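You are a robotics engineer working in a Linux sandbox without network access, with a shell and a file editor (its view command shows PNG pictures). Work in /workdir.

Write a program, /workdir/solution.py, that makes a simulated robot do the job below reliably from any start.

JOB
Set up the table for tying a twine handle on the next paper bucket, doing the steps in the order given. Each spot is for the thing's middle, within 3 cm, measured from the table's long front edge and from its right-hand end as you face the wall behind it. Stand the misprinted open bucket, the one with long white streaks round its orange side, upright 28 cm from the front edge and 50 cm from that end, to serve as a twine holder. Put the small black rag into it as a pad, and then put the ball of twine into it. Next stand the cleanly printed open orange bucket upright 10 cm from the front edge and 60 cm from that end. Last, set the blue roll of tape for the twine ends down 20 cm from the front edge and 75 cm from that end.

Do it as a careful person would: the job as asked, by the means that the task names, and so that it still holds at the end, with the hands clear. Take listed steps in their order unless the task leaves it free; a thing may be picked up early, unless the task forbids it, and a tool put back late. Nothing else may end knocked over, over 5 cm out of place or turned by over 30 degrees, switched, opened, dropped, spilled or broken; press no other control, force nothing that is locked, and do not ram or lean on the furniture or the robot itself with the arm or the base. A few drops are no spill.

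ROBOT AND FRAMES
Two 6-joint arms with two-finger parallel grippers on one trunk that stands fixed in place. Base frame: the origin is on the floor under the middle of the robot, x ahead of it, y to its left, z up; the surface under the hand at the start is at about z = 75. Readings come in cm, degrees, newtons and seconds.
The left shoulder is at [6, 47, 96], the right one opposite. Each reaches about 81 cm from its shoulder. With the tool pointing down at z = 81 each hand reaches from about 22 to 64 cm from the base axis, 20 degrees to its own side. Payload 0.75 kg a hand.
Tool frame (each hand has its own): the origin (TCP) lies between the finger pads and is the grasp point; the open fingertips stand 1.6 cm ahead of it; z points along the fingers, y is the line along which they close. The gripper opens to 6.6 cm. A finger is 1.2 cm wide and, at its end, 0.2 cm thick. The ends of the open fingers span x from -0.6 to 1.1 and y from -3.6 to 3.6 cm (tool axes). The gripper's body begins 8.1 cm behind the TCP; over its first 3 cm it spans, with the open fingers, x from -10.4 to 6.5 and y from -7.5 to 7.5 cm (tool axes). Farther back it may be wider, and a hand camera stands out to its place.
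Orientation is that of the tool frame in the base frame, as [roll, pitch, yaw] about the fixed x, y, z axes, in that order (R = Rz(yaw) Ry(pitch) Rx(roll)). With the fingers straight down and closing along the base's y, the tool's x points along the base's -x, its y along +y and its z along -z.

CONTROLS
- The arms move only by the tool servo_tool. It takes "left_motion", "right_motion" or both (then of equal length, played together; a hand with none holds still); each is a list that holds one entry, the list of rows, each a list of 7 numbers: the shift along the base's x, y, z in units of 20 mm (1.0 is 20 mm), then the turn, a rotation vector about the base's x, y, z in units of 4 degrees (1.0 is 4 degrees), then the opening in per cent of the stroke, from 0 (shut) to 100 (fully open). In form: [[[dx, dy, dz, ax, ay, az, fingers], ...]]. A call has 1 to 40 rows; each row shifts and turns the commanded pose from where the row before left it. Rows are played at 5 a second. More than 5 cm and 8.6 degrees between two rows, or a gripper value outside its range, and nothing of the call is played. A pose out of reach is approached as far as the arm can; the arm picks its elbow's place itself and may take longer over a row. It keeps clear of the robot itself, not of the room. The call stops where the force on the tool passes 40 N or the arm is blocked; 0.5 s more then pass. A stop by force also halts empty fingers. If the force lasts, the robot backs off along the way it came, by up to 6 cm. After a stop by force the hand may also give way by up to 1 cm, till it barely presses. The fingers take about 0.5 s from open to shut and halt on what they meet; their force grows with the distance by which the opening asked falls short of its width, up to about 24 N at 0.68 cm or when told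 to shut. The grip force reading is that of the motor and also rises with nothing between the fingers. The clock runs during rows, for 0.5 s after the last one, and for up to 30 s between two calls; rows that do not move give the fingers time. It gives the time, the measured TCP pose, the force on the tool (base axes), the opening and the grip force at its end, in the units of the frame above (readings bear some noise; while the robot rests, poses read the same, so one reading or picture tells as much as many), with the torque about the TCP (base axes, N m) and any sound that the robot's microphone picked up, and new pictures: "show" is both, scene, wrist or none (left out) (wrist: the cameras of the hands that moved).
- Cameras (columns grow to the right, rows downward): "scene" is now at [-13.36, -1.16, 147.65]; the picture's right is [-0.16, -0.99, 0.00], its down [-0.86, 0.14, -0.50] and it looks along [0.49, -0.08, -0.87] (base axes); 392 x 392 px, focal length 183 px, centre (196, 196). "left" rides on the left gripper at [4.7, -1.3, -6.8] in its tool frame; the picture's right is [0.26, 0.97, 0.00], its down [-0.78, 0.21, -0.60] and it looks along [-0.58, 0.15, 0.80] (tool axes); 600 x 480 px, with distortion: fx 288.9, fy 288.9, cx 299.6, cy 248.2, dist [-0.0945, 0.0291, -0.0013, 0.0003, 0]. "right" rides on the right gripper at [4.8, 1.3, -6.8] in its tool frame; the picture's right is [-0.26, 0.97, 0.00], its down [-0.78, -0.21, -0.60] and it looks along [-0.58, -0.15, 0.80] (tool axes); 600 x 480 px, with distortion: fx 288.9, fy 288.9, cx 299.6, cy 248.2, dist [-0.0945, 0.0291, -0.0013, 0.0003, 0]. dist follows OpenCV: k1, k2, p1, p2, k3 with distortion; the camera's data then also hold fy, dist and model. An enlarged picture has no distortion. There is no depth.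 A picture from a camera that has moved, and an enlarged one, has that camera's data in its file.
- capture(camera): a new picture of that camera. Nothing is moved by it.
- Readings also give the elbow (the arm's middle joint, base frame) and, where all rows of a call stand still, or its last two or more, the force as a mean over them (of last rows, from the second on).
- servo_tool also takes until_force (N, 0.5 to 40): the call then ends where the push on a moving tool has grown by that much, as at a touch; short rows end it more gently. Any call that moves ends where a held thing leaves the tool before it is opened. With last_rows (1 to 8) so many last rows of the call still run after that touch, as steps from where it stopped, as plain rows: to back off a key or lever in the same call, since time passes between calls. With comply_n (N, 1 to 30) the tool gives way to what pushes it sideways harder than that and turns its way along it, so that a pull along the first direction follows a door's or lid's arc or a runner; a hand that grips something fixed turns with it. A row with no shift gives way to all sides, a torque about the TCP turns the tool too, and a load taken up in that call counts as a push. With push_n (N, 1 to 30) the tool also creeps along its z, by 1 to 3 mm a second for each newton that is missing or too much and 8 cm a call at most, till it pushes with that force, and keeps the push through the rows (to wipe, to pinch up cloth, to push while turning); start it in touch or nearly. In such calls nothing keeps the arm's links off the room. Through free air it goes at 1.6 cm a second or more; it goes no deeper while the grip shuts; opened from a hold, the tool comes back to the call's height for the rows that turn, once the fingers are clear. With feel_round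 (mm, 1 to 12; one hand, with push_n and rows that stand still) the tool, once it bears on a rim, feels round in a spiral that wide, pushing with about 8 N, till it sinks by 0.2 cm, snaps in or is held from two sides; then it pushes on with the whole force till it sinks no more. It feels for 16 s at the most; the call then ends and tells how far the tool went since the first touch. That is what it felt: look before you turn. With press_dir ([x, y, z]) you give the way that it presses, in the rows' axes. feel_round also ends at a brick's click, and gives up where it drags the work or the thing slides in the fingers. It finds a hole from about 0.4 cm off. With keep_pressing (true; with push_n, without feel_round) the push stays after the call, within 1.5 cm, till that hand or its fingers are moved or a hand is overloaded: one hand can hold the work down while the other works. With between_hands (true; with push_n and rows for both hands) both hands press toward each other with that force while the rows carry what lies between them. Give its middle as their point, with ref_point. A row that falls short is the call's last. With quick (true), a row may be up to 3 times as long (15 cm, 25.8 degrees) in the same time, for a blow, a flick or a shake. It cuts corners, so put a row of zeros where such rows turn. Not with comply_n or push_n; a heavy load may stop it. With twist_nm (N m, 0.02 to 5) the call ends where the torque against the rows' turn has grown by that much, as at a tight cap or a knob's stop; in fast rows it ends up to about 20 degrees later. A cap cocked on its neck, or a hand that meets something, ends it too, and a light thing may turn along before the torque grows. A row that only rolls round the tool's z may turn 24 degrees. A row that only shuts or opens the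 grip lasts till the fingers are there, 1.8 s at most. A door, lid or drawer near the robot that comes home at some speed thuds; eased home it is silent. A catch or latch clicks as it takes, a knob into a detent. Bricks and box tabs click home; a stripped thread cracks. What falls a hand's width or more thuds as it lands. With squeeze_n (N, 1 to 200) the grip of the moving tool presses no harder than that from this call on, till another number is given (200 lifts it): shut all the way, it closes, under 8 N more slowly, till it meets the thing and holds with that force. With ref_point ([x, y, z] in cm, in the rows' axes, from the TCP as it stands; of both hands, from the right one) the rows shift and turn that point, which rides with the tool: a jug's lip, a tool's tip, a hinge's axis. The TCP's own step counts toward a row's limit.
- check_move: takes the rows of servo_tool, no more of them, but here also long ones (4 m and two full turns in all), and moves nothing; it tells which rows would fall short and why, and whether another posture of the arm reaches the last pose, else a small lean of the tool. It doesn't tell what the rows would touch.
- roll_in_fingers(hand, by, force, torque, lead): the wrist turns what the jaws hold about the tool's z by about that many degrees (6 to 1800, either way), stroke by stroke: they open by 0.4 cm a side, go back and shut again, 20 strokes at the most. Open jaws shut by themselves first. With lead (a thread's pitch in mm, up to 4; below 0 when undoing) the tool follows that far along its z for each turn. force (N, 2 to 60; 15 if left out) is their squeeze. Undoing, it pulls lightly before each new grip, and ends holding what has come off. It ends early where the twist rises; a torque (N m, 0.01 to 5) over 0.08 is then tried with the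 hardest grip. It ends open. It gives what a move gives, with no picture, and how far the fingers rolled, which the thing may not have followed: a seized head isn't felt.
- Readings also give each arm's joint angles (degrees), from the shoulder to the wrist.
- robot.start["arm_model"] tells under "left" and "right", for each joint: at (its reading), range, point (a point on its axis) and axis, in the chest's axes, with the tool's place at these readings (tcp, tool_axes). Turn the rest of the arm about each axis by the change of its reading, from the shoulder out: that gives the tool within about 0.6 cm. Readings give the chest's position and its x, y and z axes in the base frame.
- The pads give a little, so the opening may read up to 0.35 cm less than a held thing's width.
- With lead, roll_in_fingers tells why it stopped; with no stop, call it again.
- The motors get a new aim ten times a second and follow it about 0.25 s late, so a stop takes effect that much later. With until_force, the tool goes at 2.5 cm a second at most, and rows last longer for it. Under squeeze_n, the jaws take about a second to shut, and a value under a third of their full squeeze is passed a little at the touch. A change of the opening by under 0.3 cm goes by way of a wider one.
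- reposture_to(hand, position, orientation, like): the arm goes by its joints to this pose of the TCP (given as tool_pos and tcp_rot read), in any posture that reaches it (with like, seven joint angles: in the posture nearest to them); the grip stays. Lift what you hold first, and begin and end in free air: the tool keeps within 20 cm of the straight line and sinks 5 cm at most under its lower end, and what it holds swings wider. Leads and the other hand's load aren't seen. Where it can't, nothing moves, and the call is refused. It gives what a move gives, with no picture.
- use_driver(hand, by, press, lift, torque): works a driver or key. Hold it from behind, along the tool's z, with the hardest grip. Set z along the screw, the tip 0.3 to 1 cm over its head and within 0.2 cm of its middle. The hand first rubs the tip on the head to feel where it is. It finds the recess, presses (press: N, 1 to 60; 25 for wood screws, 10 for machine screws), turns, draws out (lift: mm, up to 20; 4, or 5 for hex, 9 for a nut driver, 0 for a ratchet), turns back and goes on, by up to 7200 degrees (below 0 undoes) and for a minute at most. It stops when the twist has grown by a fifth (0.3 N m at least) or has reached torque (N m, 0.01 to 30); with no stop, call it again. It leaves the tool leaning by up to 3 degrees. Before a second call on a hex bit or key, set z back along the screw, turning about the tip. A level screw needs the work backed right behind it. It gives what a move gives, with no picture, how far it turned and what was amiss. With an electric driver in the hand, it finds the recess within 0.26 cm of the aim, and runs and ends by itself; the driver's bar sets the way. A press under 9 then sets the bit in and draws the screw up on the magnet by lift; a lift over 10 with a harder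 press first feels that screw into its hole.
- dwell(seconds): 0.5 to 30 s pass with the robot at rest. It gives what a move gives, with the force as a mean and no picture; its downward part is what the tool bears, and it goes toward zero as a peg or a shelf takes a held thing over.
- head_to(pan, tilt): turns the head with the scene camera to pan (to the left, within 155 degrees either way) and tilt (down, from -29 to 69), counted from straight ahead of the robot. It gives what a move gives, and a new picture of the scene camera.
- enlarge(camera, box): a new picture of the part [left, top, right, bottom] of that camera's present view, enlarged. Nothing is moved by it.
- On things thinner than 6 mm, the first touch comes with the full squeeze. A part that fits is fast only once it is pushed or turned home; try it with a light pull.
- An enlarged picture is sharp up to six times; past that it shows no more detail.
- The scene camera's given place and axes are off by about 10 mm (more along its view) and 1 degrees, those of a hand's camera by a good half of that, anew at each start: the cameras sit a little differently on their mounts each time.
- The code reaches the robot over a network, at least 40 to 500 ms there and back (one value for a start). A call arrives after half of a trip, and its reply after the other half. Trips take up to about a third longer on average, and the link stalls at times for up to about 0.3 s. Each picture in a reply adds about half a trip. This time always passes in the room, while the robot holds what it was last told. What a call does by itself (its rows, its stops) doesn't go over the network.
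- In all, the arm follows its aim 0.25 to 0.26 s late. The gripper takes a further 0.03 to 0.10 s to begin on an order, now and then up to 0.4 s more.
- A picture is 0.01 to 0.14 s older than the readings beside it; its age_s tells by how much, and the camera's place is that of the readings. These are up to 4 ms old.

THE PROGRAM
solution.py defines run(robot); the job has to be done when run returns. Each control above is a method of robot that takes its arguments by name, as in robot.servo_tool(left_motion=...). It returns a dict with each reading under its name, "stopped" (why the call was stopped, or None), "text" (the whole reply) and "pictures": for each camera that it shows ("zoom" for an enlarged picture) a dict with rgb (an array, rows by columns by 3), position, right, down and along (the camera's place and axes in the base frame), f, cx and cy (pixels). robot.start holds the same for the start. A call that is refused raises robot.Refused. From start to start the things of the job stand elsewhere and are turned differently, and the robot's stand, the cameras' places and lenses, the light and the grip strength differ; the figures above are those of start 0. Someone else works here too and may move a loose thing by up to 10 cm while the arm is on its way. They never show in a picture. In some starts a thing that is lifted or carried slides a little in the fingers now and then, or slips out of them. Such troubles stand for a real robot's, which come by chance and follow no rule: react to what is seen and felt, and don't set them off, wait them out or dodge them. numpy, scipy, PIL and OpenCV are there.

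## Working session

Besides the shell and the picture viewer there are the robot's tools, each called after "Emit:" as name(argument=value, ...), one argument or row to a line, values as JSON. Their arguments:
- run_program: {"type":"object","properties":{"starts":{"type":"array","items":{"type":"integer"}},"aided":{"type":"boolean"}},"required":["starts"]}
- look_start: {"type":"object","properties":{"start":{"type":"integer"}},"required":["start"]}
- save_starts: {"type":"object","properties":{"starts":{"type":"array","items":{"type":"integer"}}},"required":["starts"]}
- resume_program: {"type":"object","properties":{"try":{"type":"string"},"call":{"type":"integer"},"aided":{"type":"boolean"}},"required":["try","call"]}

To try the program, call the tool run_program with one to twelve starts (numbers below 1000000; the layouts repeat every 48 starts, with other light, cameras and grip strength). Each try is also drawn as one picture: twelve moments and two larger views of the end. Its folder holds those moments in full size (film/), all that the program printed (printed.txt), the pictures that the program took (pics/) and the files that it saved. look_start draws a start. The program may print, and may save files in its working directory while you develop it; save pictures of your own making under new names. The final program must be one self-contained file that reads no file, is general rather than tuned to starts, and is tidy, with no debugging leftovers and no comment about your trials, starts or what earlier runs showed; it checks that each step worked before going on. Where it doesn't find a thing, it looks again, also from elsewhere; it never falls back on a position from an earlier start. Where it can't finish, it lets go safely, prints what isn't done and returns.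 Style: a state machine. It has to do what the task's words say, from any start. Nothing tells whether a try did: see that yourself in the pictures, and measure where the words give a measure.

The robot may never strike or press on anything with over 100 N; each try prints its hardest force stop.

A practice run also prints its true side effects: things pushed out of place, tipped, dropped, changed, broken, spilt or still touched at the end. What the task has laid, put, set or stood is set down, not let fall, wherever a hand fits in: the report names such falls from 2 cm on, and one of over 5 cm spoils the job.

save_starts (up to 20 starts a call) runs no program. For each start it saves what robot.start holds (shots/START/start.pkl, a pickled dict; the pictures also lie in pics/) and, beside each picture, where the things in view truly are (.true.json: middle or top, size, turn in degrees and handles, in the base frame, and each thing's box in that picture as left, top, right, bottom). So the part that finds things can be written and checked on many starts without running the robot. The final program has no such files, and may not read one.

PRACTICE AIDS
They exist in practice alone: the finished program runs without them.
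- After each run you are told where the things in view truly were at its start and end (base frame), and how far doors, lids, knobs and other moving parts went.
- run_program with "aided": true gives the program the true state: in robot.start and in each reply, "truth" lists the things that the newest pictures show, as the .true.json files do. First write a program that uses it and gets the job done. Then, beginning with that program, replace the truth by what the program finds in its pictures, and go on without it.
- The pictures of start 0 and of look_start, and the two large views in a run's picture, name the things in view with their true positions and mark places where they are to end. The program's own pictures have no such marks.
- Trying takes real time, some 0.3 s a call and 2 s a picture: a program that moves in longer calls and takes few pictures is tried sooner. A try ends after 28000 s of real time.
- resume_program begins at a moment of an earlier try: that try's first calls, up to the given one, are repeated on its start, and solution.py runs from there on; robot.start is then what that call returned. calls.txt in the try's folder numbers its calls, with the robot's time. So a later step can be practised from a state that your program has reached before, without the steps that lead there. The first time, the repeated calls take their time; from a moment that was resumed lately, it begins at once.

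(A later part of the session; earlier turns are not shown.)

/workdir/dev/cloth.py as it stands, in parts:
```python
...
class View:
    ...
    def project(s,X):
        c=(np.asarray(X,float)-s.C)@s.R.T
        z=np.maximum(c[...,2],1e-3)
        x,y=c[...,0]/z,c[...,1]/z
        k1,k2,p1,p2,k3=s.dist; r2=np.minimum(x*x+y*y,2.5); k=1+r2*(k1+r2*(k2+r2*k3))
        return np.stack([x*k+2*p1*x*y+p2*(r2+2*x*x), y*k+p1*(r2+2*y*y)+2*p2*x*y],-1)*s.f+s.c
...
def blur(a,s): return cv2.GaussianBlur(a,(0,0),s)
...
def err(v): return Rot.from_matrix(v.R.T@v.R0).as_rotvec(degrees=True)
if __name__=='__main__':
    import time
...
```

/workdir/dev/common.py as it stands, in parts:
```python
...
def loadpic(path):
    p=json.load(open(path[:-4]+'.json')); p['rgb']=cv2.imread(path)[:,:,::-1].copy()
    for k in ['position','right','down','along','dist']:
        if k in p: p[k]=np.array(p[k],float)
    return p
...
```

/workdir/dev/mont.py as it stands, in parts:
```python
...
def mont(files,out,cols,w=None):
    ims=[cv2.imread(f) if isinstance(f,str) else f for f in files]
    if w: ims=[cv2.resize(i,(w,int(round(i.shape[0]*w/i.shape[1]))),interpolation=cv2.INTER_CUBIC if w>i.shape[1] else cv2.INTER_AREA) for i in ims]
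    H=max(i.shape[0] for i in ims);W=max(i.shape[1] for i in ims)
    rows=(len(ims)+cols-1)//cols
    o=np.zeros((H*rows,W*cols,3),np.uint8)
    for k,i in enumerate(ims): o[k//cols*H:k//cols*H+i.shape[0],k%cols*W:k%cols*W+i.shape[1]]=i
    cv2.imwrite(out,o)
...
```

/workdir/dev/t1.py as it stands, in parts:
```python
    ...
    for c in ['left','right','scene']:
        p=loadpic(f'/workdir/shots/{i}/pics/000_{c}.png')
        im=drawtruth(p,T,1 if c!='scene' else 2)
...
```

```bash
cd /workdir/dev; cat > t4.py <<'E'
from cloth import *
L=pickle.load(open('/workdir/runs/004_start0/log.pkl','rb'))
for i,r in enumerate(L):
    for c,p in (r.get('pictures') or {}).items():
        if c in('left','right') and c+'_tool_pos' in r and i in (0,8,14):
            R=Rot.from_euler('xyz',r[c+'_tcp_rot'],degrees=True).as_matrix(); v=View(p)
            print(i,c,((v.C-r[c+'_tool_pos'])@R).round(2),(v.R@R).round(3).tolist())
for i in range(1,5):
    r=pickle.load(open(f'/workdir/shots/{i}/start.pkl','rb'))
    for c in ('left','right'):
        p=r['pictures'][c];R=Rot.from_euler('xyz',r[c+'_tcp_rot'],degrees=True).as_matrix(); v=View(p)
        print(i,c,((v.C-r[c+'_tool_pos'])@R).round(2),(v.R@R).round(3).tolist(),p['f'],p['cx'],p['cy'],p['dist'])
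print([ (i,list(r.keys())) for i,r in enumerate(L) if i in (1,3,4,20,22)])
ims=[]
for f in ['018_left','010_right','013_right','012_right']:
    im=cv2.imread(f'/workdir/runs/004_start0/pics/{f}.png')
    ims.append((255*(im/255.)**0.55).astype(np.uint8))
mont(ims,'m1.png',2,900)
E
python3 t4.py
```

```text
0 right [ 4.7   1.3  -6.82] [[-0.257, 0.966, -0.0], [-0.775, -0.206, -0.597], [-0.577, -0.153, 0.802]]
0 left [ 4.78 -1.33 -6.7 ] [[0.256, 0.967, 0.0], [-0.776, 0.206, -0.597], [-0.577, 0.152, 0.802]]
8 right [ 4.71  1.32 -6.81] [[-0.257, 0.967, 0.001], [-0.775, -0.205, -0.598], [-0.578, -0.154, 0.802]]
14 left [ 4.78 -1.37 -6.71] [[0.255, 0.967, 0.001], [-0.775, 0.205, -0.598], [-0.578, 0.152, 0.802]]
1 left [ 4.78 -1.16 -6.71] [[0.257, 0.966, 0.001], [-0.775, 0.207, -0.597], [-0.577, 0.152, 0.802]] 288.9 299.6 248.2 [-0.0945  0.0291 -0.0013  0.0003  0.    ]
1 right [ 4.74  1.16 -6.82] [[-0.256, 0.967, 0.001], [-0.775, -0.204, -0.598], [-0.577, -0.154, 0.802]] 288.9 299.6 248.2 [-0.0945  0.0291 -0.0013  0.0003  0.    ]
2 left [ 4.76 -1.17 -6.72] [[0.255, 0.967, -0.0], [-0.777, 0.205, -0.596], [-0.576, 0.152, 0.803]] 288.9 299.6 248.2 [-0.0945  0.0291 -0.0013  0.0003  0.    ]
2 right [ 4.75  1.17 -6.8 ] [[-0.256, 0.967, 0.0], [-0.776, -0.205, -0.597], [-0.577, -0.153, 0.803]] 288.9 299.6 248.2 [-0.0945  0.0291 -0.0013  0.0003  0.    ]
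3 left [ 4.71 -1.19 -6.74] [[0.256, 0.967, -0.001], [-0.775, 0.205, -0.597], [-0.577, 0.153, 0.802]] 288.9 299.6 248.2 [-0.0945  0.0291 -0.0013  0.0003  0.    ]
3 right [ 4.76  1.18 -6.8 ] [[-0.257, 0.967, -0.001], [-0.775, -0.206, -0.597], [-0.577, -0.152, 0.802]] 288.9 299.6 248.2 [-0.0945  0.0291 -0.0013  0.0003  0.    ]
4 left [ 4.49 -1.1  -6.38] [[0.255, 0.967, -0.0], [-0.776, 0.204, -0.597], [-0.578, 0.152, 0.802]] 288.9 299.6 248.2 [-0.0945  0.0291 -0.0013  0.0003  0.    ]
4 right [ 4.72  1.15 -6.84] [[-0.257, 0.967, 0.0], [-0.775, -0.205, -0.598], [-0.578, -0.154, 0.802]] 288.9 299.6 248.2 [-0.0945  0.0291 -0.0013  0.0003  0.    ]
[(1, ['stopped', 'text', '1.78 times; it has an f, cx and cy of its own', 'truth', 'pictures']), (3, ['stopped', 'text', 'taken', 'truth', 'pictures']), (4, ['stopped', 'text', 'time_s', 'left_tool_pos', 'left_tcp_rot', 'left_force', 'left_wrist_torque', 'left_gripper_width', 'left_grasp_force', 'left_joint angles', 'left_elbow', 'right_tool_pos', 'right_tcp_rot', 'right_force', 'right_wrist_torque', 'right_gripper_width', 'right_grasp_force', 'right_joint angles', 'right_elbow', "right joints allow a turn about the tool's z of", 'chest position', 'chest axes', 'head pan, tilt', 'truth', 'pictures']), (20, ['stopped', 'text', 'time_s', 'left_tool_pos', 'left_tcp_rot', 'left_force', 'left_wrist_torque', 'left_gripper_width', 'left_grasp_force', 'left_joint angles', 'left_elbow', 'right_tool_pos', 'right_tcp_rot', 'right_force', 'right_wrist_torque', 'right_gripper_width', 'right_grasp_force', 'right_joint angles', 'right_elbow', 'chest position', 'chest axes', 'head pan, tilt', 'truth', 'pictures']), (22, ['stopped', 'text', 'right hand would fall short', 'truth', 'pictures'])]
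```

View /workdir/dev/m1.png

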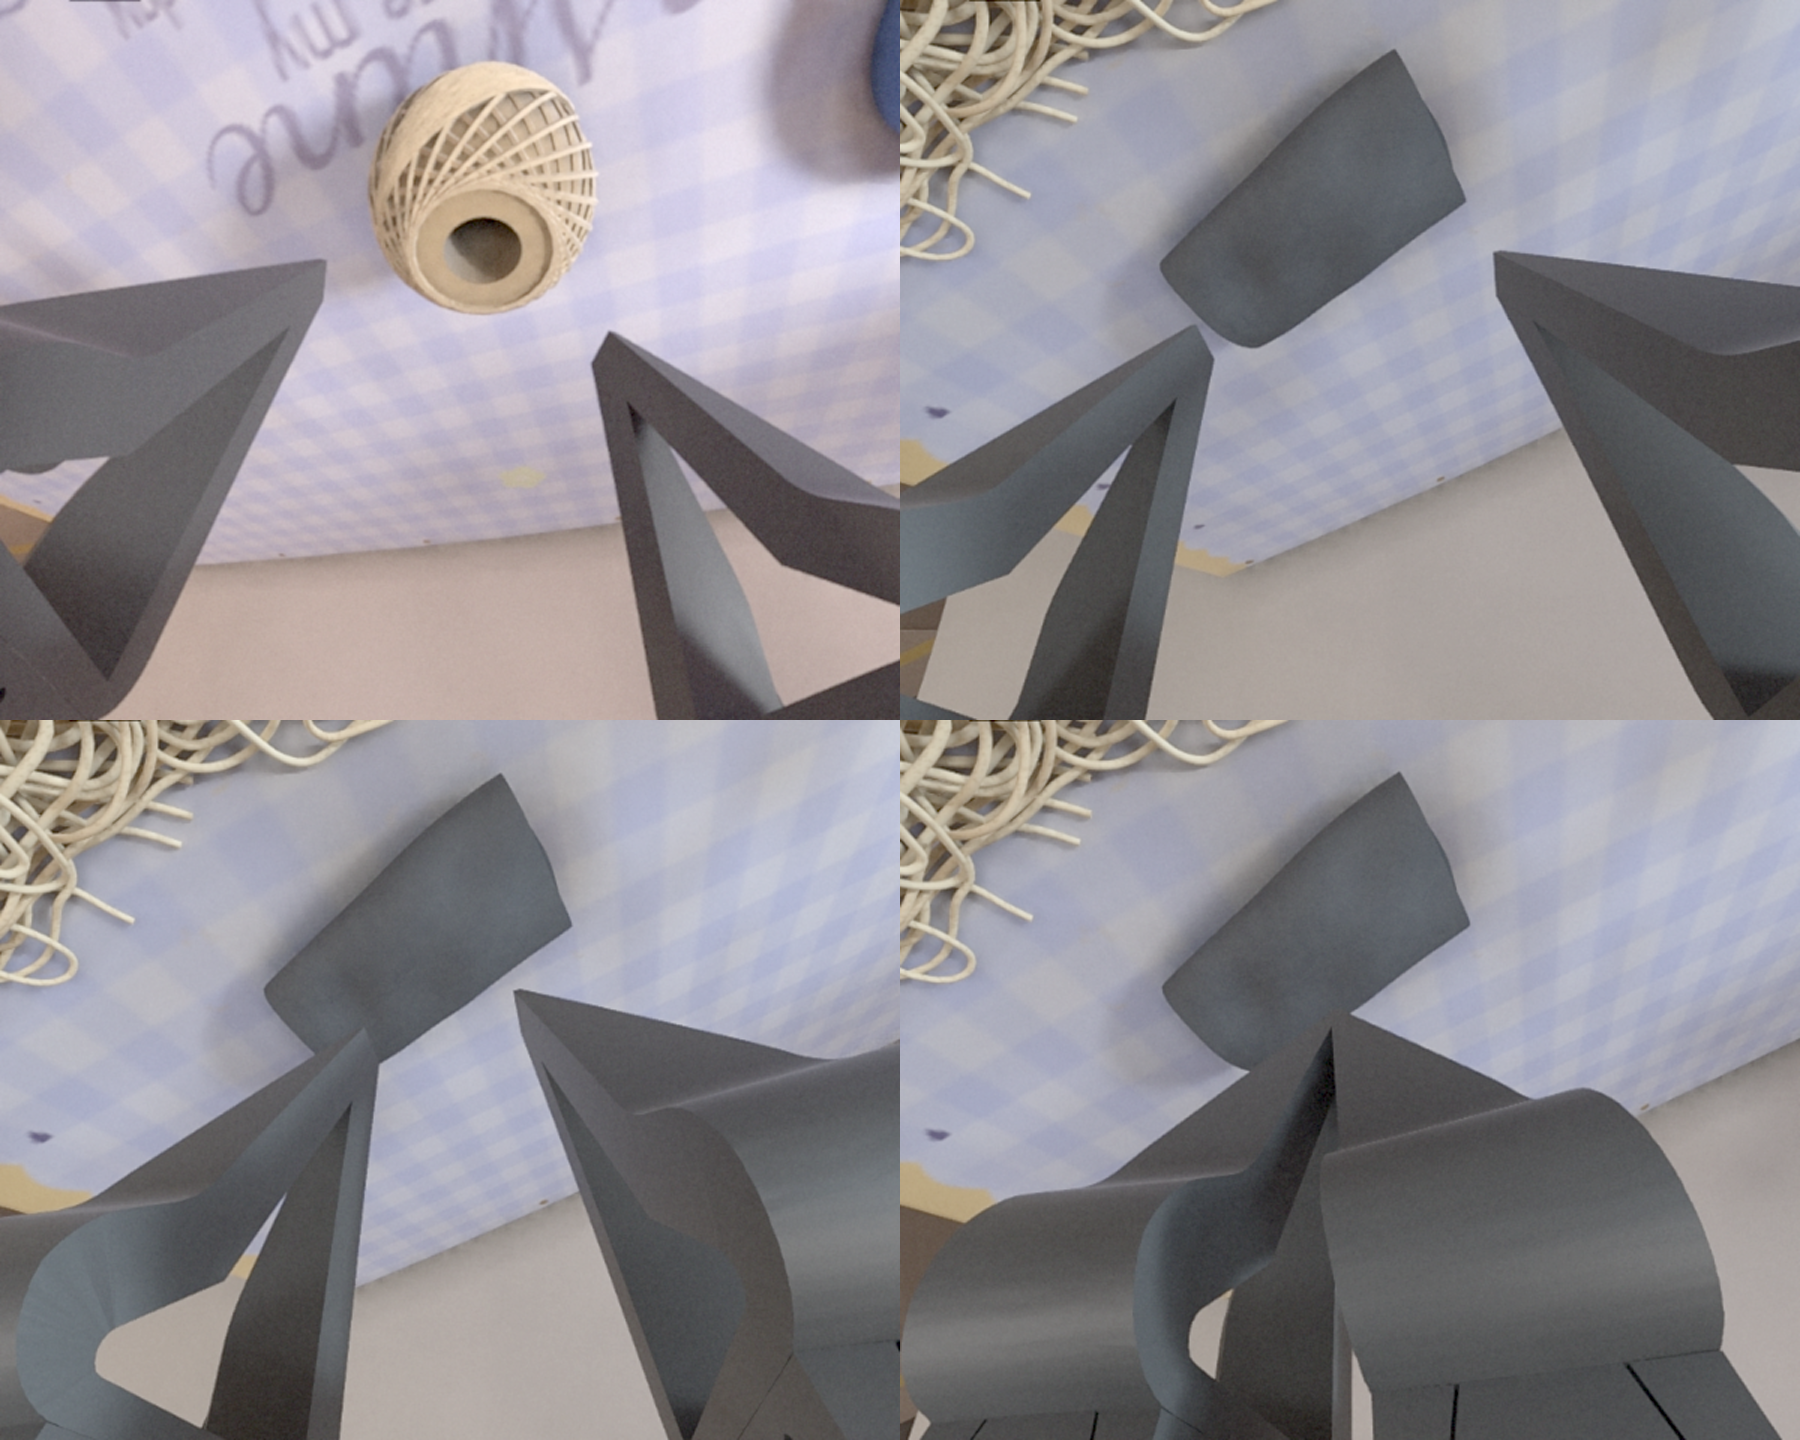

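```bash
cd /workdir/dev; cat > t5.py <<'E'
from cloth import *
from scipy.optimize import least_squares
D=[];ims=[]
for i in range(32):
    r=pickle.load(open(f'/workdir/shots/{i}/start.pkl','rb'))
    for c in ('left','right'):
        p=r['pictures'][c];R=Rot.from_euler('xyz',r[c+'_tcp_rot'],degrees=True).as_matrix(); v=View(p)
        v.C=(v.C-r[c+'_tool_pos'])@R; v.R=v.R@R
        g=blur(v.rgb.astype(np.float32).mean(2),0.8)
        thr=0.55*np.percentile(g[150:300,230:380],60)
        m=(g<thr).astype(np.uint8); m=cv2.morphologyEx(m,cv2.MORPH_OPEN,np.ones((3,3),np.uint8))
        cs,_=cv2.findContours(m,cv2.RETR_EXTERNAL,cv2.CHAIN_APPROX_NONE)
        im=v.rgb[:,:,::-1].copy()
        P=np.vstack([cv2.approxPolyDP(k,1.5,True)[:,0] for k in cs if len(k)>300])
        out=[]
        for sy in(-1,1):
            tips=v.project(np.array([[.6,3.3*sy,1.6],[-.6,3.3*sy,1.6]]))
            for t in tips: cv2.circle(im,tuple(t.round().astype(int)),2,(0,255,0),-1)
            near=P[np.linalg.norm(P-tips.mean(0),axis=1)<35]
            for t in near: cv2.circle(im,tuple(t),2,(0,0,255),-1)
            out.append(near[np.argsort(near[:,1])].tolist())
        print(i,c,v.C.round(2),r[c+'_gripper_width'],out)
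        if i<9: ims.append(im[120:320,150:450])
mont(ims,'m1.png',6)
E
python3 t5.py
```

```text
0 left [ 4.78 -1.33 -6.7 ] 6.59 [[[205, 173], [217, 174], [217, 178], [232, 183], [228, 184], [231, 188], [220, 191], [215, 196], [214, 204], [216, 207], [210, 209], [204, 223], [201, 225]], [[406, 222], [395, 241]]]
0 right [ 4.7   1.3  -6.82] 6.59 [[[198, 217], [188, 219], [198, 220], [201, 222], [208, 237], [208, 248], [204, 259]], [[397, 168], [398, 197]]]
1 left [ 4.78 -1.16 -6.71] 6.61 [[[211, 180], [190, 182], [210, 208], [216, 218], [206, 220]], [[413, 228], [401, 250]]]
1 right [ 4.74  1.16 -6.82] 6.61 [[[198, 216], [189, 219], [205, 225], [205, 230], [211, 240]], [[414, 167], [414, 196]]]
2 left [ 4.76 -1.17 -6.72] 6.6 [[[213, 185], [212, 212]], [[401, 229], [397, 229], [387, 248], [389, 259], [378, 264], [387, 266], [390, 268], [376, 269], [381, 270]]]
2 right [ 4.75  1.17 -6.8 ] 6.6 [[[209, 216], [178, 231], [221, 239]], [[424, 195]]]
3 left [ 4.71 -1.19 -6.74] 6.61 [[[184, 170], [184, 199]], [[396, 203], [400, 206], [404, 207], [389, 209], [394, 209], [407, 211], [391, 214], [406, 219], [418, 220], [379, 235], [416, 236], [377, 248]]]
3 right [ 4.76  1.18 -6.8 ] 6.61 [[[186, 217], [189, 217], [193, 222], [202, 241]], [[410, 164], [402, 165], [404, 196]]]
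4 left [ 4.49 -1.1  -6.38] 6.6 [[[212, 172], [208, 201], [214, 208], [204, 210], [203, 213], [207, 215]], [[399, 208], [411, 212], [385, 217], [391, 217], [421, 221], [376, 236]]]
4 right [ 4.72  1.15 -6.84] 6.6 [[[182, 227], [193, 251]], [[407, 170], [399, 171], [400, 201]]]
5 left [ 4.74 -1.15 -6.72] 6.6 [[[213, 172], [220, 174], [216, 175], [221, 180], [212, 184], [213, 187], [208, 191], [203, 201], [209, 208], [209, 212], [197, 215], [205, 216], [190, 223]], []]
5 right [ 4.75  1.2  -6.82] 6.6 [[[212, 226], [203, 229], [223, 246]], [[398, 180], [398, 206], [400, 212]]]
6 left [ 4.87 -1.3  -6.71] 6.61 [[[194, 167], [191, 170], [192, 174], [189, 197]], [[380, 213], [394, 218], [370, 233], [370, 239]]]
6 right [ 4.66  1.29 -6.86] 6.61 [[[195, 204], [199, 206], [184, 208], [210, 232]], [[415, 183]]]
7 left [ 4.78 -1.39 -6.72] 6.6 [[[215, 185], [219, 186], [219, 199], [221, 201]], [[373, 217], [380, 217], [386, 223], [395, 225], [387, 250]]]
7 right [ 4.76  1.32 -6.87] 6.6 [[[189, 225], [178, 227], [176, 231], [201, 244], [200, 254], [202, 258], [198, 260]], [[388, 174], [389, 201], [395, 211], [395, 217]]]
8 left [ 4.76 -1.32 -6.72] 6.59 [[[191, 172], [190, 199]], [[388, 220], [395, 220], [378, 240]]]
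8 right [ 4.73  1.35 -6.84] 6.59 [[[183, 212], [187, 216], [196, 237], [194, 241], [195, 249], [192, 251]], [[386, 160], [404, 160], [386, 179], [389, 190]]]
9 left [ 4.69 -1.25 -6.72] 6.59 [[[187, 161], [187, 164], [190, 166], [203, 168], [202, 197]], [[402, 219], [406, 219], [391, 238]]]
9 right [ 4.8   1.25 -6.87] 6.59 [[[200, 219], [185, 225], [205, 229], [210, 233], [212, 241]], [[396, 174], [423, 175], [395, 180], [399, 207], [396, 209], [400, 211], [394, 217]]]
10 left [ 4.84 -1.17 -6.64] 6.6 [[], [[389, 218], [389, 226]]]
10 right [ 4.73  1.19 -6.87] 6.6 [[[184, 241], [185, 249]], [[386, 167], [388, 198]]]
11 left [ 4.82 -1.24 -6.71] 6.61 [[[199, 177], [199, 206]], [[401, 227], [395, 227], [385, 246]]]
11 right [ 4.68  1.24 -6.8 ] 6.61 [[[202, 225], [180, 235], [213, 245], [213, 258], [210, 262]], [[392, 179], [393, 204], [399, 217], [399, 225]]]
12 left [ 4.69 -1.18 -6.7 ] 6.59 [[[202, 183], [194, 183], [202, 205], [225, 212]], [[380, 203], [383, 205], [377, 207], [377, 210], [381, 211], [381, 218], [383, 221], [388, 221], [397, 230], [420, 232], [409, 233], [406, 243], [399, 254], [399, 260]]]
12 right [ 4.81  1.19 -6.83] 6.59 [[[195, 233], [187, 259]], [[413, 181], [428, 205]]]
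13 left [ 5.17 -1.24 -6.43] 6.61 [[[199, 193], [193, 199], [175, 231]], [[388, 222], [400, 271]]]
13 right [ 4.75  1.19 -6.83] 6.61 [[[209, 233], [205, 233], [216, 244], [219, 252], [218, 268]], [[394, 186], [396, 212]]]
14 left [ 4.72 -1.15 -6.7 ] 6.61 [[[190, 185], [174, 186], [191, 206], [194, 209], [207, 210]], [[387, 232], [401, 237], [413, 238], [411, 244], [377, 256]]]
14 right [ 4.76  1.18 -6.86] 6.61 [[[206, 206], [209, 206], [182, 220], [222, 229], [219, 247], [221, 255], [217, 258]], [[432, 182]]]
15 left [ 4.87 -1.23 -6.71] 6.61 [[[211, 177], [188, 178], [208, 207]], [[412, 226], [409, 226], [398, 245]]]
15 right [ 4.65  1.27 -6.84] 6.61 [[[188, 209], [192, 212], [201, 229], [201, 238]], [[395, 161], [396, 190], [407, 212], [407, 217]]]
16 left [ 4.69 -1.3  -6.73] 6.59 [[[218, 182], [186, 186], [222, 189], [170, 192], [216, 195], [215, 208]], [[396, 224], [385, 247]]]
16 right [ 4.79  1.27 -6.83] 6.59 [[[207, 235], [199, 236], [220, 259]], []]
17 left [ 4.78 -1.35 -6.73] 6.61 [[[168, 192], [170, 192], [169, 196], [175, 198], [170, 205]], [[380, 206], [387, 207], [379, 234]]]
17 right [ 4.78  1.31 -6.83] 6.61 [[[210, 234], [216, 235], [227, 255]], [[420, 187], [419, 216]]]
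18 left [ 4.66 -1.29 -6.7 ] 6.6 [[[199, 164], [202, 165], [178, 165], [205, 169], [206, 173], [222, 173], [204, 175], [232, 180], [232, 184], [235, 187], [227, 192], [228, 196], [225, 200], [213, 200], [198, 203], [206, 205], [194, 205], [200, 213], [202, 213]], [[399, 215], [388, 236], [388, 242]]]
18 right [ 4.83  1.26 -6.84] 6.6 [[[222, 228], [226, 230], [226, 234], [231, 238], [230, 242], [234, 247], [234, 257]], [[420, 182], [415, 183], [416, 210]]]
19 left [ 4.65 -1.23 -6.72] 6.6 [[[185, 165], [184, 189], [171, 211], [176, 217]], [[401, 202], [382, 208], [388, 209], [413, 214], [413, 223], [372, 233]]]
19 right [ 4.77  1.21 -6.82] 6.6 [[[198, 226], [204, 226], [215, 245], [215, 254]], [[392, 161], [399, 171], [419, 173], [417, 175], [393, 178], [390, 178], [418, 204]]]
20 left [ 4.71 -1.17 -6.71] 6.59 [[[211, 190], [205, 206]], [[400, 231]]]
20 right [ 4.78  1.18 -6.84] 6.59 [[[201, 207], [191, 209], [184, 215], [214, 231]], [[423, 187]]]
21 left [ 4.85 -1.25 -6.72] 6.59 [[[190, 175], [193, 177], [227, 195], [218, 198], [223, 199], [192, 207], [218, 210], [214, 210], [208, 212], [205, 213], [190, 213], [223, 214], [216, 216], [206, 217], [190, 218], [195, 218], [183, 219], [196, 221], [205, 221], [209, 225]], [[399, 210], [398, 215], [408, 220], [383, 221], [390, 223], [421, 231], [373, 245]]]
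21 right [ 4.68  1.28 -6.78] 6.59 [[[208, 224], [202, 225], [213, 233], [219, 250]], [[412, 175], [410, 176], [411, 204]]]
22 left [ 4.82 -1.34 -6.71] 6.61 [[[180, 175], [182, 198], [180, 210]], [[409, 230], [404, 231], [392, 252]]]
22 right [ 4.7   1.32 -6.87] 6.61 [[[191, 206], [198, 208], [207, 227]], [[396, 183]]]
23 left [ 4.67 -1.34 -6.69] 6.6 [[[207, 178], [197, 178], [226, 181], [233, 181], [219, 184], [209, 185], [215, 185], [212, 187], [216, 190], [230, 209], [207, 210], [213, 216], [221, 217], [199, 218]], [[405, 228], [394, 247]]]
23 right [ 4.8   1.31 -6.85] 6.6 [[[190, 227], [187, 227], [196, 235], [202, 248], [202, 253]], [[395, 179], [395, 207]]]
24 left [ 4.69 -1.18 -6.7 ] 6.6 [[[178, 167], [187, 168], [184, 171], [215, 172], [223, 176], [217, 178], [220, 179], [206, 180], [213, 181], [176, 181], [222, 182], [208, 182], [172, 183], [201, 184], [214, 184], [201, 192], [211, 195], [214, 203], [200, 205], [210, 207]], [[400, 228], [388, 249]]]
24 right [ 4.78  1.18 -6.87] 6.6 [[[193, 227], [198, 227], [202, 232], [205, 232], [203, 237], [210, 249]], [[392, 181], [387, 182], [432, 190], [389, 209]]]
25 left [ 4.74 -1.17 -6.7 ] 6.6 [[[193, 166], [193, 195], [198, 210], [207, 210], [186, 210], [204, 211], [196, 213], [206, 214], [187, 215], [219, 216], [183, 218], [201, 220], [188, 223], [208, 224]], [[403, 217], [410, 218], [392, 239]]]
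25 right [ 4.74  1.19 -6.84] 6.6 [[[194, 221], [198, 222], [185, 224], [184, 227], [210, 243], [205, 262], [211, 263], [208, 265], [211, 265], [207, 269]], [[409, 160], [408, 169], [396, 170], [397, 197]]]
26 left [ 4.73 -1.39 -6.68] 6.6 [[[223, 168], [213, 168], [209, 170], [207, 170], [210, 174], [208, 178], [234, 179], [223, 179], [192, 180], [194, 180], [195, 185], [199, 185], [190, 186], [210, 186], [176, 187], [180, 189], [213, 192], [208, 197], [208, 210]], [[403, 232], [398, 233], [389, 250]]]
26 right [ 4.76  1.33 -6.86] 6.6 [[[209, 220], [206, 220], [182, 236], [177, 236], [221, 240]], [[410, 173], [409, 200], [417, 215]]]
27 left [ 4.66 -1.22 -6.74] 6.6 [[[178, 184], [185, 185], [187, 192], [216, 210], [216, 212], [197, 224]], [[398, 202], [402, 205], [399, 205], [408, 208], [371, 212], [415, 217], [409, 218], [377, 221], [417, 223], [406, 225], [389, 231], [403, 232], [403, 240], [422, 242], [419, 243], [419, 247], [413, 247], [418, 247], [418, 250], [378, 254]]]
27 right [ 4.81  1.21 -6.82] 6.6 [[[188, 215], [195, 217], [194, 222], [201, 233], [201, 240]], [[403, 159], [393, 166], [382, 176], [365, 198]]]
28 left [ 4.71 -1.16 -6.7 ] 6.59 [[[206, 175], [215, 178], [224, 182], [216, 185], [212, 186], [223, 189], [211, 190], [227, 191], [215, 193], [210, 203], [219, 204], [206, 207], [223, 212]], [[397, 223], [394, 224], [384, 245]]]
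28 right [ 4.78  1.17 -6.85] 6.59 [[[205, 221], [190, 227], [183, 230], [186, 231], [216, 241]], [[388, 179], [434, 185], [390, 208]]]
29 left [ 4.86 -1.26 -6.69] 6.6 [[[206, 184], [204, 210]], [[386, 229], [401, 235], [376, 247]]]
29 right [ 4.66  1.26 -6.86] 6.6 [[[203, 219], [192, 225], [185, 226], [181, 231], [215, 240]], [[402, 170], [402, 198], [407, 210], [405, 218]]]
30 left [ 4.69 -1.25 -6.71] 6.61 [[[205, 168], [203, 191], [215, 198], [223, 199], [223, 204], [212, 207], [203, 213], [207, 218], [200, 218], [207, 220]], [[411, 213], [403, 215], [399, 215], [388, 237]]]
30 right [ 4.82  1.28 -6.82] 6.61 [[[204, 237], [201, 237], [209, 242], [214, 255], [214, 262]], [[386, 195], [387, 219]]]
31 left [ 4.72 -1.12 -6.68] 6.59 [[[173, 167], [175, 169], [175, 197]], [[382, 216], [392, 219], [418, 234], [372, 238]]]
31 right [ 4.79  1.18 -6.88] 6.59 [[[201, 209], [207, 212], [199, 212], [208, 218], [216, 232], [216, 238], [211, 256]], [[406, 163], [406, 187], [415, 210], [411, 211], [407, 212], [404, 212], [409, 215], [404, 215], [413, 219], [397, 224], [400, 225]]]
```

View /workdir/dev/m1.png

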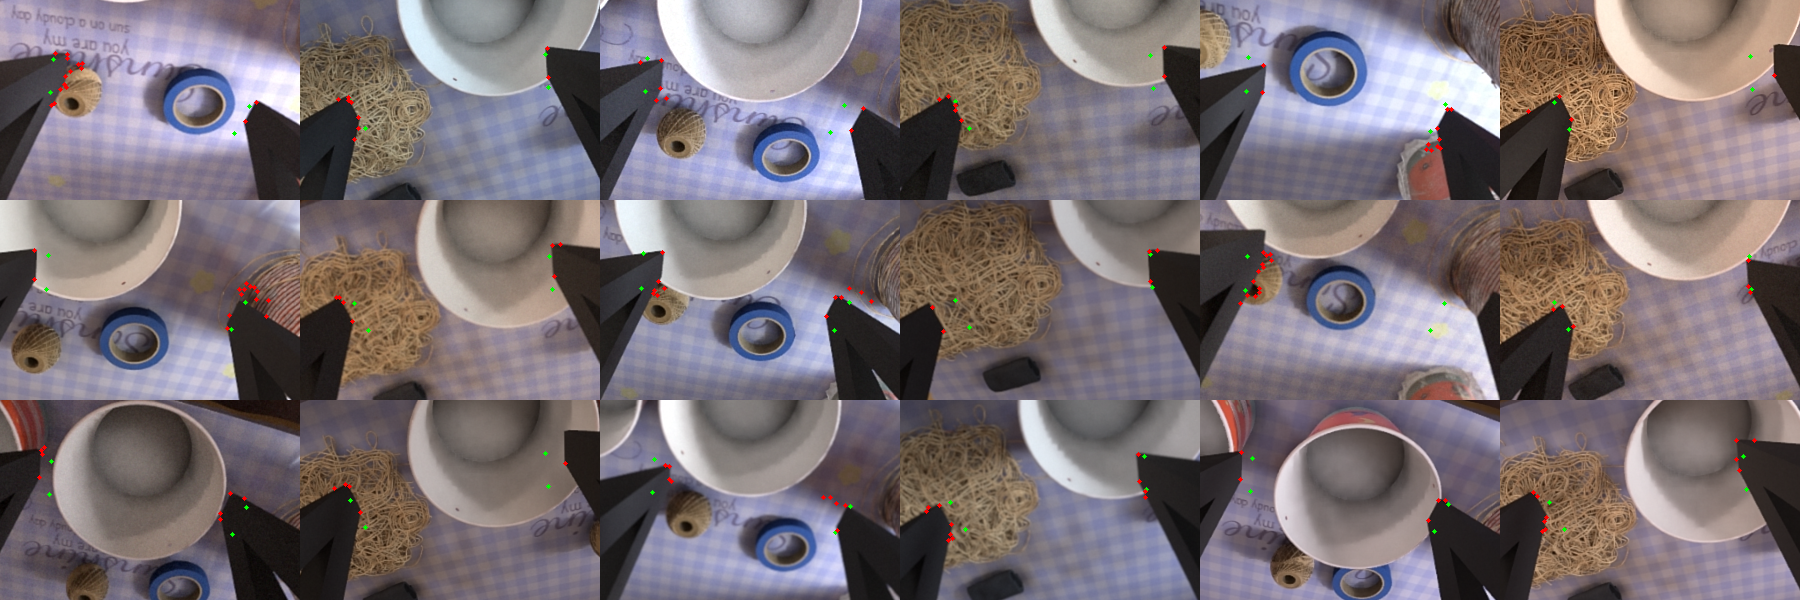

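```bash
cd /workdir/dev; cat > t6.py <<'E'
from cloth import *
from scipy.optimize import least_squares
from scipy.ndimage import map_coordinates
def mount(c):
    s=1 if c=='left' else -1
    R=np.array([[0.256*s,0.967,0],[-0.7755,0.205*s,-0.597],[-0.577,0.153*s,0.802]]); u,_,vt=np.linalg.svd(R)
    return u@vt,np.array([4.75,-1.25*s,-6.77])
def model(th):
    # per finger: xa, xb, ya(outer offset), upper slope x, upper slope y, lower slope x ; tip z at a, b
    P=[];Tn=[];S=[]
    for k,sy in enumerate((-1,1)):
        xa,xb,yo,ux,uy,lx,za,zb=th[k*8:k*8+8]
        A=np.array([xa,3.3*sy,za]);B=np.array([xb,3.3*sy,zb])
        du=np.array([ux,uy*sy,-1]);dl=np.array([lx,0,-1])
        for t in np.linspace(.25,2.6,12): P.append(A+[0,yo*sy,0]+t*du);Tn.append(du);S.append(sy)
        for t in np.linspace(.2,.8,6): P.append(A+t*(B-A));Tn.append(A-B);S.append(sy)
        for t in np.linspace(.25,4,12): P.append(B+t*dl);Tn.append(-dl);S.append(sy)
    return np.array(P),np.array(Tn),np.array(S)
def normals(v,P,Tn,S):
    u=v.project(P); t=v.project(P+.05*Tn)-u; t/=np.linalg.norm(t,axis=1,keepdims=True)
    return u,np.stack([t[:,1],-t[:,0]],1)*S[:,None]
def setpose(v,c,x):
    R,C=mount(c); v.R=R@Rot.from_rotvec(x[3:6]).as_matrix().T; v.C=C+x[:3]
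def samp(g,u): return map_coordinates(g,[u[...,1],u[...,0]],order=1,mode='nearest')
def edges(g,u,n,rng):
    s=np.arange(-rng,rng+.01,.25)
    pr=samp(g,u[:,None]+n[:,None]*(s+1)[None,:,None])-samp(g,u[:,None]+n[:,None]*(s-1)[None,:,None])
    inside=samp(g,u[:,None]+n[:,None]*(s-3)[None,:,None])
    sc=pr/(inside+10)
    sc=pr*np.exp(-inside/40)
    k=sc.argmax(1); return u+n*s[k][:,None], pr[np.arange(len(u)),k]
if __name__=='__main__':
    V=[]
    for i in range(32):
        for c in('left','right'):
            v=View(loadpic(f'/workdir/shots/{i}/pics/000_{c}.png')); v.g=blur(v.rgb.astype(np.float32).mean(2),0.7); v.cam=c; v.x=np.zeros(6); V.append(v)
    # initial model from hand-read points of the first left picture
    th=np.array([.7,-.4,.2,.3,.35,-.15,1.6,1.6]*2)
    v=V[0]
    hand=[((325,260),(0,318)),((325,260),(323,298)),((323,298),(150,640)),((611,332),(900,510)),((611,332),(593,365)),((593,365),(657,720))]
    def r0(z):
        setpose(v,'left',np.r_[z[16:],0,0,0]); P,Tn,S=model(z[:16]); u=v.project(P); o=[]
        for (a,b),sl in zip(hand,[slice(0,12),slice(12,18),slice(18,30),slice(30,42),slice(42,48),slice(48,60)]):
            a=np.array(a)/1.5;b=np.array(b)/1.5;d=(b-a)/np.linalg.norm(b-a); o.append((u[sl]-a)@[d[1],-d[0]])
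        return np.r_[np.concatenate(o),(z[:16]-th)*10,z[16:]*2]
    th=least_squares(r0,np.r_[th,0,0,0]).x[:16]; print(th.round(2)); th0=th.copy()
    for rnd in range(3):
        P,Tn,S=model(th)
        for v in V:
            if rnd<2:
                setpose(v,v.cam,np.zeros(6)); u,n=normals(v,P,Tn,S); lg=np.log(blur(v.g,1.2)+8)
                r=np.arange(-1.3,1.31,.1); T=np.stack(np.meshgrid(r,r,r,indexing='ij'),-1).reshape(-1,3)
                U=v.project(P[None]-T[:,None]); i_=samp(lg,U-3*n); sc=np.clip(samp(lg,U+3*n)-i_,-.3,.8).mean(1)-.3*i_.mean(1)
                v.x=np.r_[T[sc.argmax()],0,0,0]
            for rng in (5,3):
                setpose(v,v.cam,v.x); u,n=normals(v,P,Tn,S); v.e,v.s=edges(v.g,u,n,rng); v.n=n
                def rr(x):
                    setpose(v,v.cam,x); return np.r_[((v.project(P)-v.e)*v.n).sum(1)*(v.s>5)/.5,x[:3]/.4,x[3:]/.007]
                v.x=least_squares(rr,v.x,loss='soft_l1').x
        def ra(z):
            P,_,_=model(z[:16]); o=[(z[:16]-th0)*np.array([1,1,5,1,1,1,20,20]*2)]
            for k,v in enumerate(V):
                x=z[16+6*k:22+6*k]; setpose(v,v.cam,x); o+= [((v.project(P)-v.e)*v.n).sum(1)*(v.s>5)/.5,x[:3]/.35,x[3:]/.007]
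            return np.concatenate(o)
        import scipy.sparse as sp
        M=sp.lil_matrix((16+66*len(V),16+6*len(V))); M[:,:16]=1
        for k in range(len(V)): M[16+66*k:82+66*k,16+6*k:22+6*k]=1
        res=least_squares(ra,np.r_[th,np.concatenate([v.x for v in V])],jac_sparsity=M,loss='soft_l1',x_scale='jac',max_nfev=40)
        th=res.x[:16]; Xs=res.x[16:].reshape(-1,6)
        for v,x in zip(V,Xs): v.x=x
        print(th.round(3).tolist(),np.median(abs(res.fun)),Xs[::2].mean(0).round(3),Xs[1::2].mean(0).round(3),Xs.std(0).round(3))
    ims=[]
    P,Tn,S=model(th)
    for v in V[:24]:
        setpose(v,v.cam,v.x); im=(255*(v.rgb[:,:,::-1]/255.)**.6).astype(np.uint8).copy()
        for u in v.project(P): cv2.circle(im,tuple(u.round().astype(int)),1,(0,255,0),-1)
        ims.append(im[140:380,80:520])
    mont(ims,'m1.png',4)
    print(Xs[:2])
E
time python3 t6.py
```

```text
[ 0.64 -0.3   0.17  0.24  0.32  0.01  1.59  1.65  0.6  -0.35  0.17  0.22
  0.33 -0.25  1.59  1.59]
[0.789, -0.249, 0.077, 0.234, 0.37, -0.045, 1.595, 1.6, 0.685, -0.345, 0.085, 0.251, 0.258, -0.214, 1.585, 1.6] 0.34135891236376004 [ 0.023  0.001 -0.044 -0.004 -0.004  0.009] [-0.155 -0.494  0.085 -0.04   0.005 -0.005] [0.43  0.385 0.553 0.021 0.011 0.011]
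[0.848, -0.226, -0.061, 0.251, 0.296, -0.128, 1.611, 1.611, 0.77, -0.256, 0.076, 0.263, 0.244, -0.183, 1.569, 1.578] 0.35962148444428527 [ 0.052  0.206 -0.062  0.017 -0.002  0.009] [-0.109 -0.438  0.178 -0.029  0.003 -0.009] [0.419 0.428 0.593 0.026 0.01  0.013]
[0.835, -0.213, -0.038, 0.261, 0.258, -0.169, 1.599, 1.607, 0.804, -0.227, 0.043, 0.267, 0.247, -0.168, 1.578, 1.585] 0.4064840565089633 [ 0.058  0.319 -0.089  0.029 -0.001  0.01 ] [-0.085 -0.399  0.197 -0.024  0.    -0.012] [0.402 0.455 0.6   0.029 0.011 0.013]
[[ 0.13968912  0.15009497 -0.5104217   0.05447564  0.00347947  0.01622756]
 [-0.07254614 -0.28253913 -0.09115821 -0.03102726 -0.00254576 -0.01110835]]
real	0m38.744s
user	0m38.246s
sys	0m0.492s
```

View /workdir/dev/m1.png

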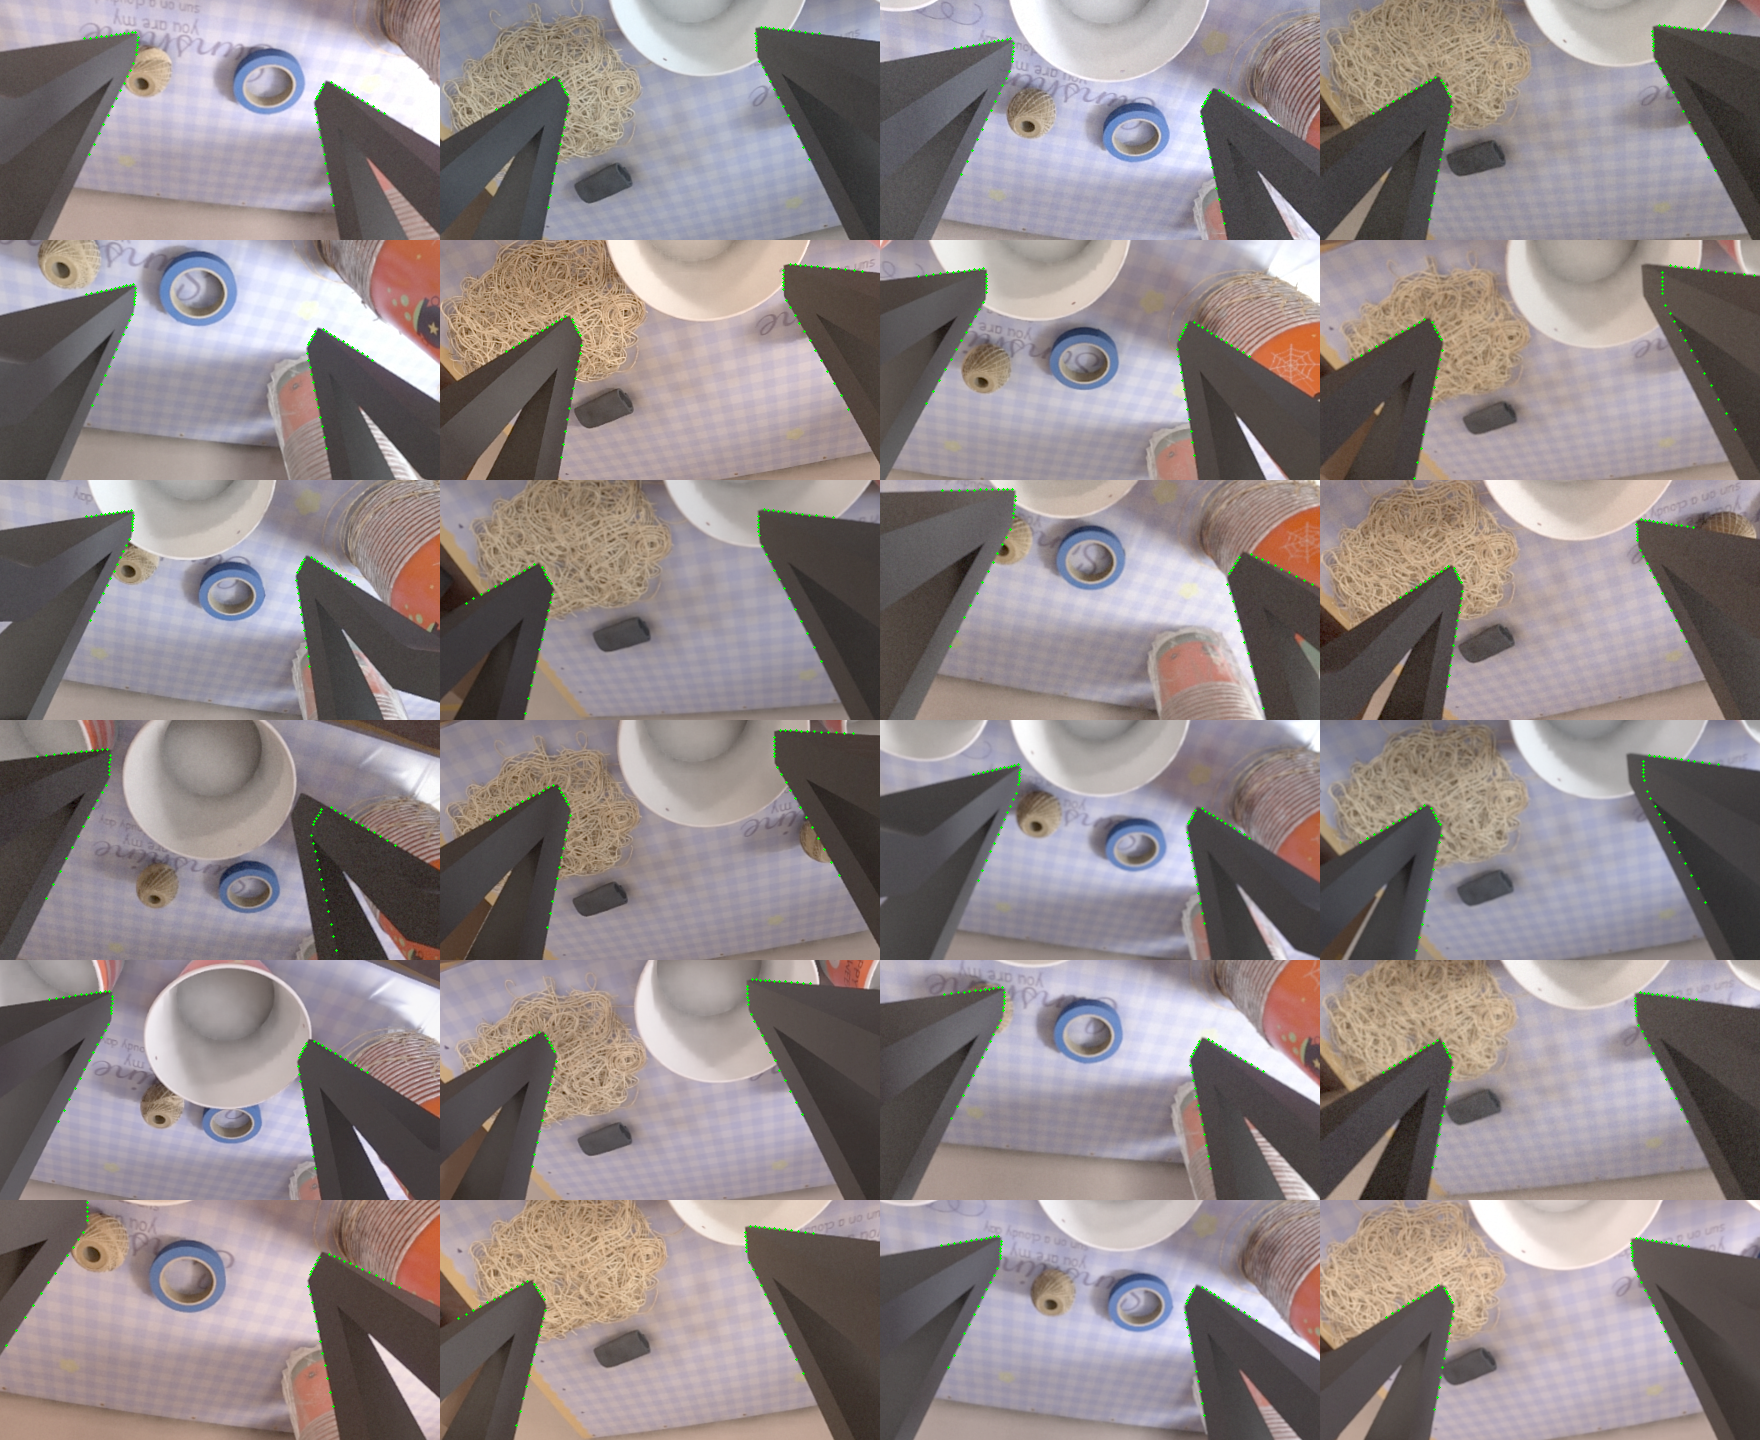

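```bash
cd /workdir/dev; python3 - <<'E'
s=open('t6.py').read()
s=s.replace("xa,xb,yo,ux,uy,lx,za,zb=th[k*8:k*8+8]","xa,xb,yo,ux,uy,lx,za,zb,ly,yt=th[:10]")
s=s.replace("dl=np.array([lx,0,-1])","dl=np.array([lx,ly*sy,-1])")
s=s.replace("A=np.array([xa,3.3*sy,za]);B=np.array([xb,3.3*sy,zb])","A=np.array([xa,yt*sy,za]);B=np.array([xb,yt*sy,zb])")
s=s.replace("th=np.array([.7,-.4,.2,.3,.35,-.15,1.6,1.6]*2)","th=np.array([.75,-.3,.1,.25,.33,-.15,1.6,1.6,.1,3.3]+[0]*6)")
s=s.replace("np.array([1,1,5,1,1,1,20,20]*2)","np.array([1,1,5,1,1,1,20,20,1,20]+[1]*6)")
s=s.replace("-.3*i_.mean(1)","-.1*i_.mean(1)")
open('t6.py','w').write(s)
E
time python3 t6.py
```

```text
[ 0.69 -0.24  0.24  0.16  0.53 -0.49  1.6   1.6   0.17  3.28  0.   -0.
 -0.   -0.   -0.   -0.  ]
[0.758, -0.21, 0.23, 0.209, 0.421, -0.349, 1.58, 1.582, 0.094, 3.276, 0.0, -0.0, -0.0, -0.0, -0.0, -0.0] 0.30668511525475234 [ 0.036  0.02  -0.004  0.001 -0.001 -0.   ] [-0.102 -0.057  0.168  0.001  0.003  0.   ] [0.458 0.376 0.543 0.006 0.007 0.006]
[0.759, -0.207, 0.233, 0.211, 0.414, -0.351, 1.58, 1.578, 0.096, 3.274, 0.0, -0.0, -0.0, -0.0, -0.0, -0.0] 0.319663384692663 [ 0.036  0.015  0.002  0.001 -0.001 -0.001] [-0.097 -0.05   0.164  0.001  0.002  0.001] [0.458 0.37  0.533 0.006 0.007 0.006]
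[0.76, -0.205, 0.235, 0.21, 0.417, -0.352, 1.579, 1.579, 0.096, 3.275, 0.0, -0.0, -0.0, -0.0, -0.0, -0.0] 0.3932655591999208 [ 0.039  0.014  0.002  0.001 -0.001 -0.001] [-0.101 -0.054  0.169  0.001  0.003  0.   ] [0.459 0.374 0.542 0.006 0.007 0.006]
[[ 0.09835078 -0.24243954 -0.36710677  0.02016745  0.00212381  0.00275074]
 [-0.12554932  0.02997261  0.02476216 -0.00101229 -0.00188208 -0.00256123]]
real	0m52.697s
user	0m52.313s
sys	0m0.351s
```

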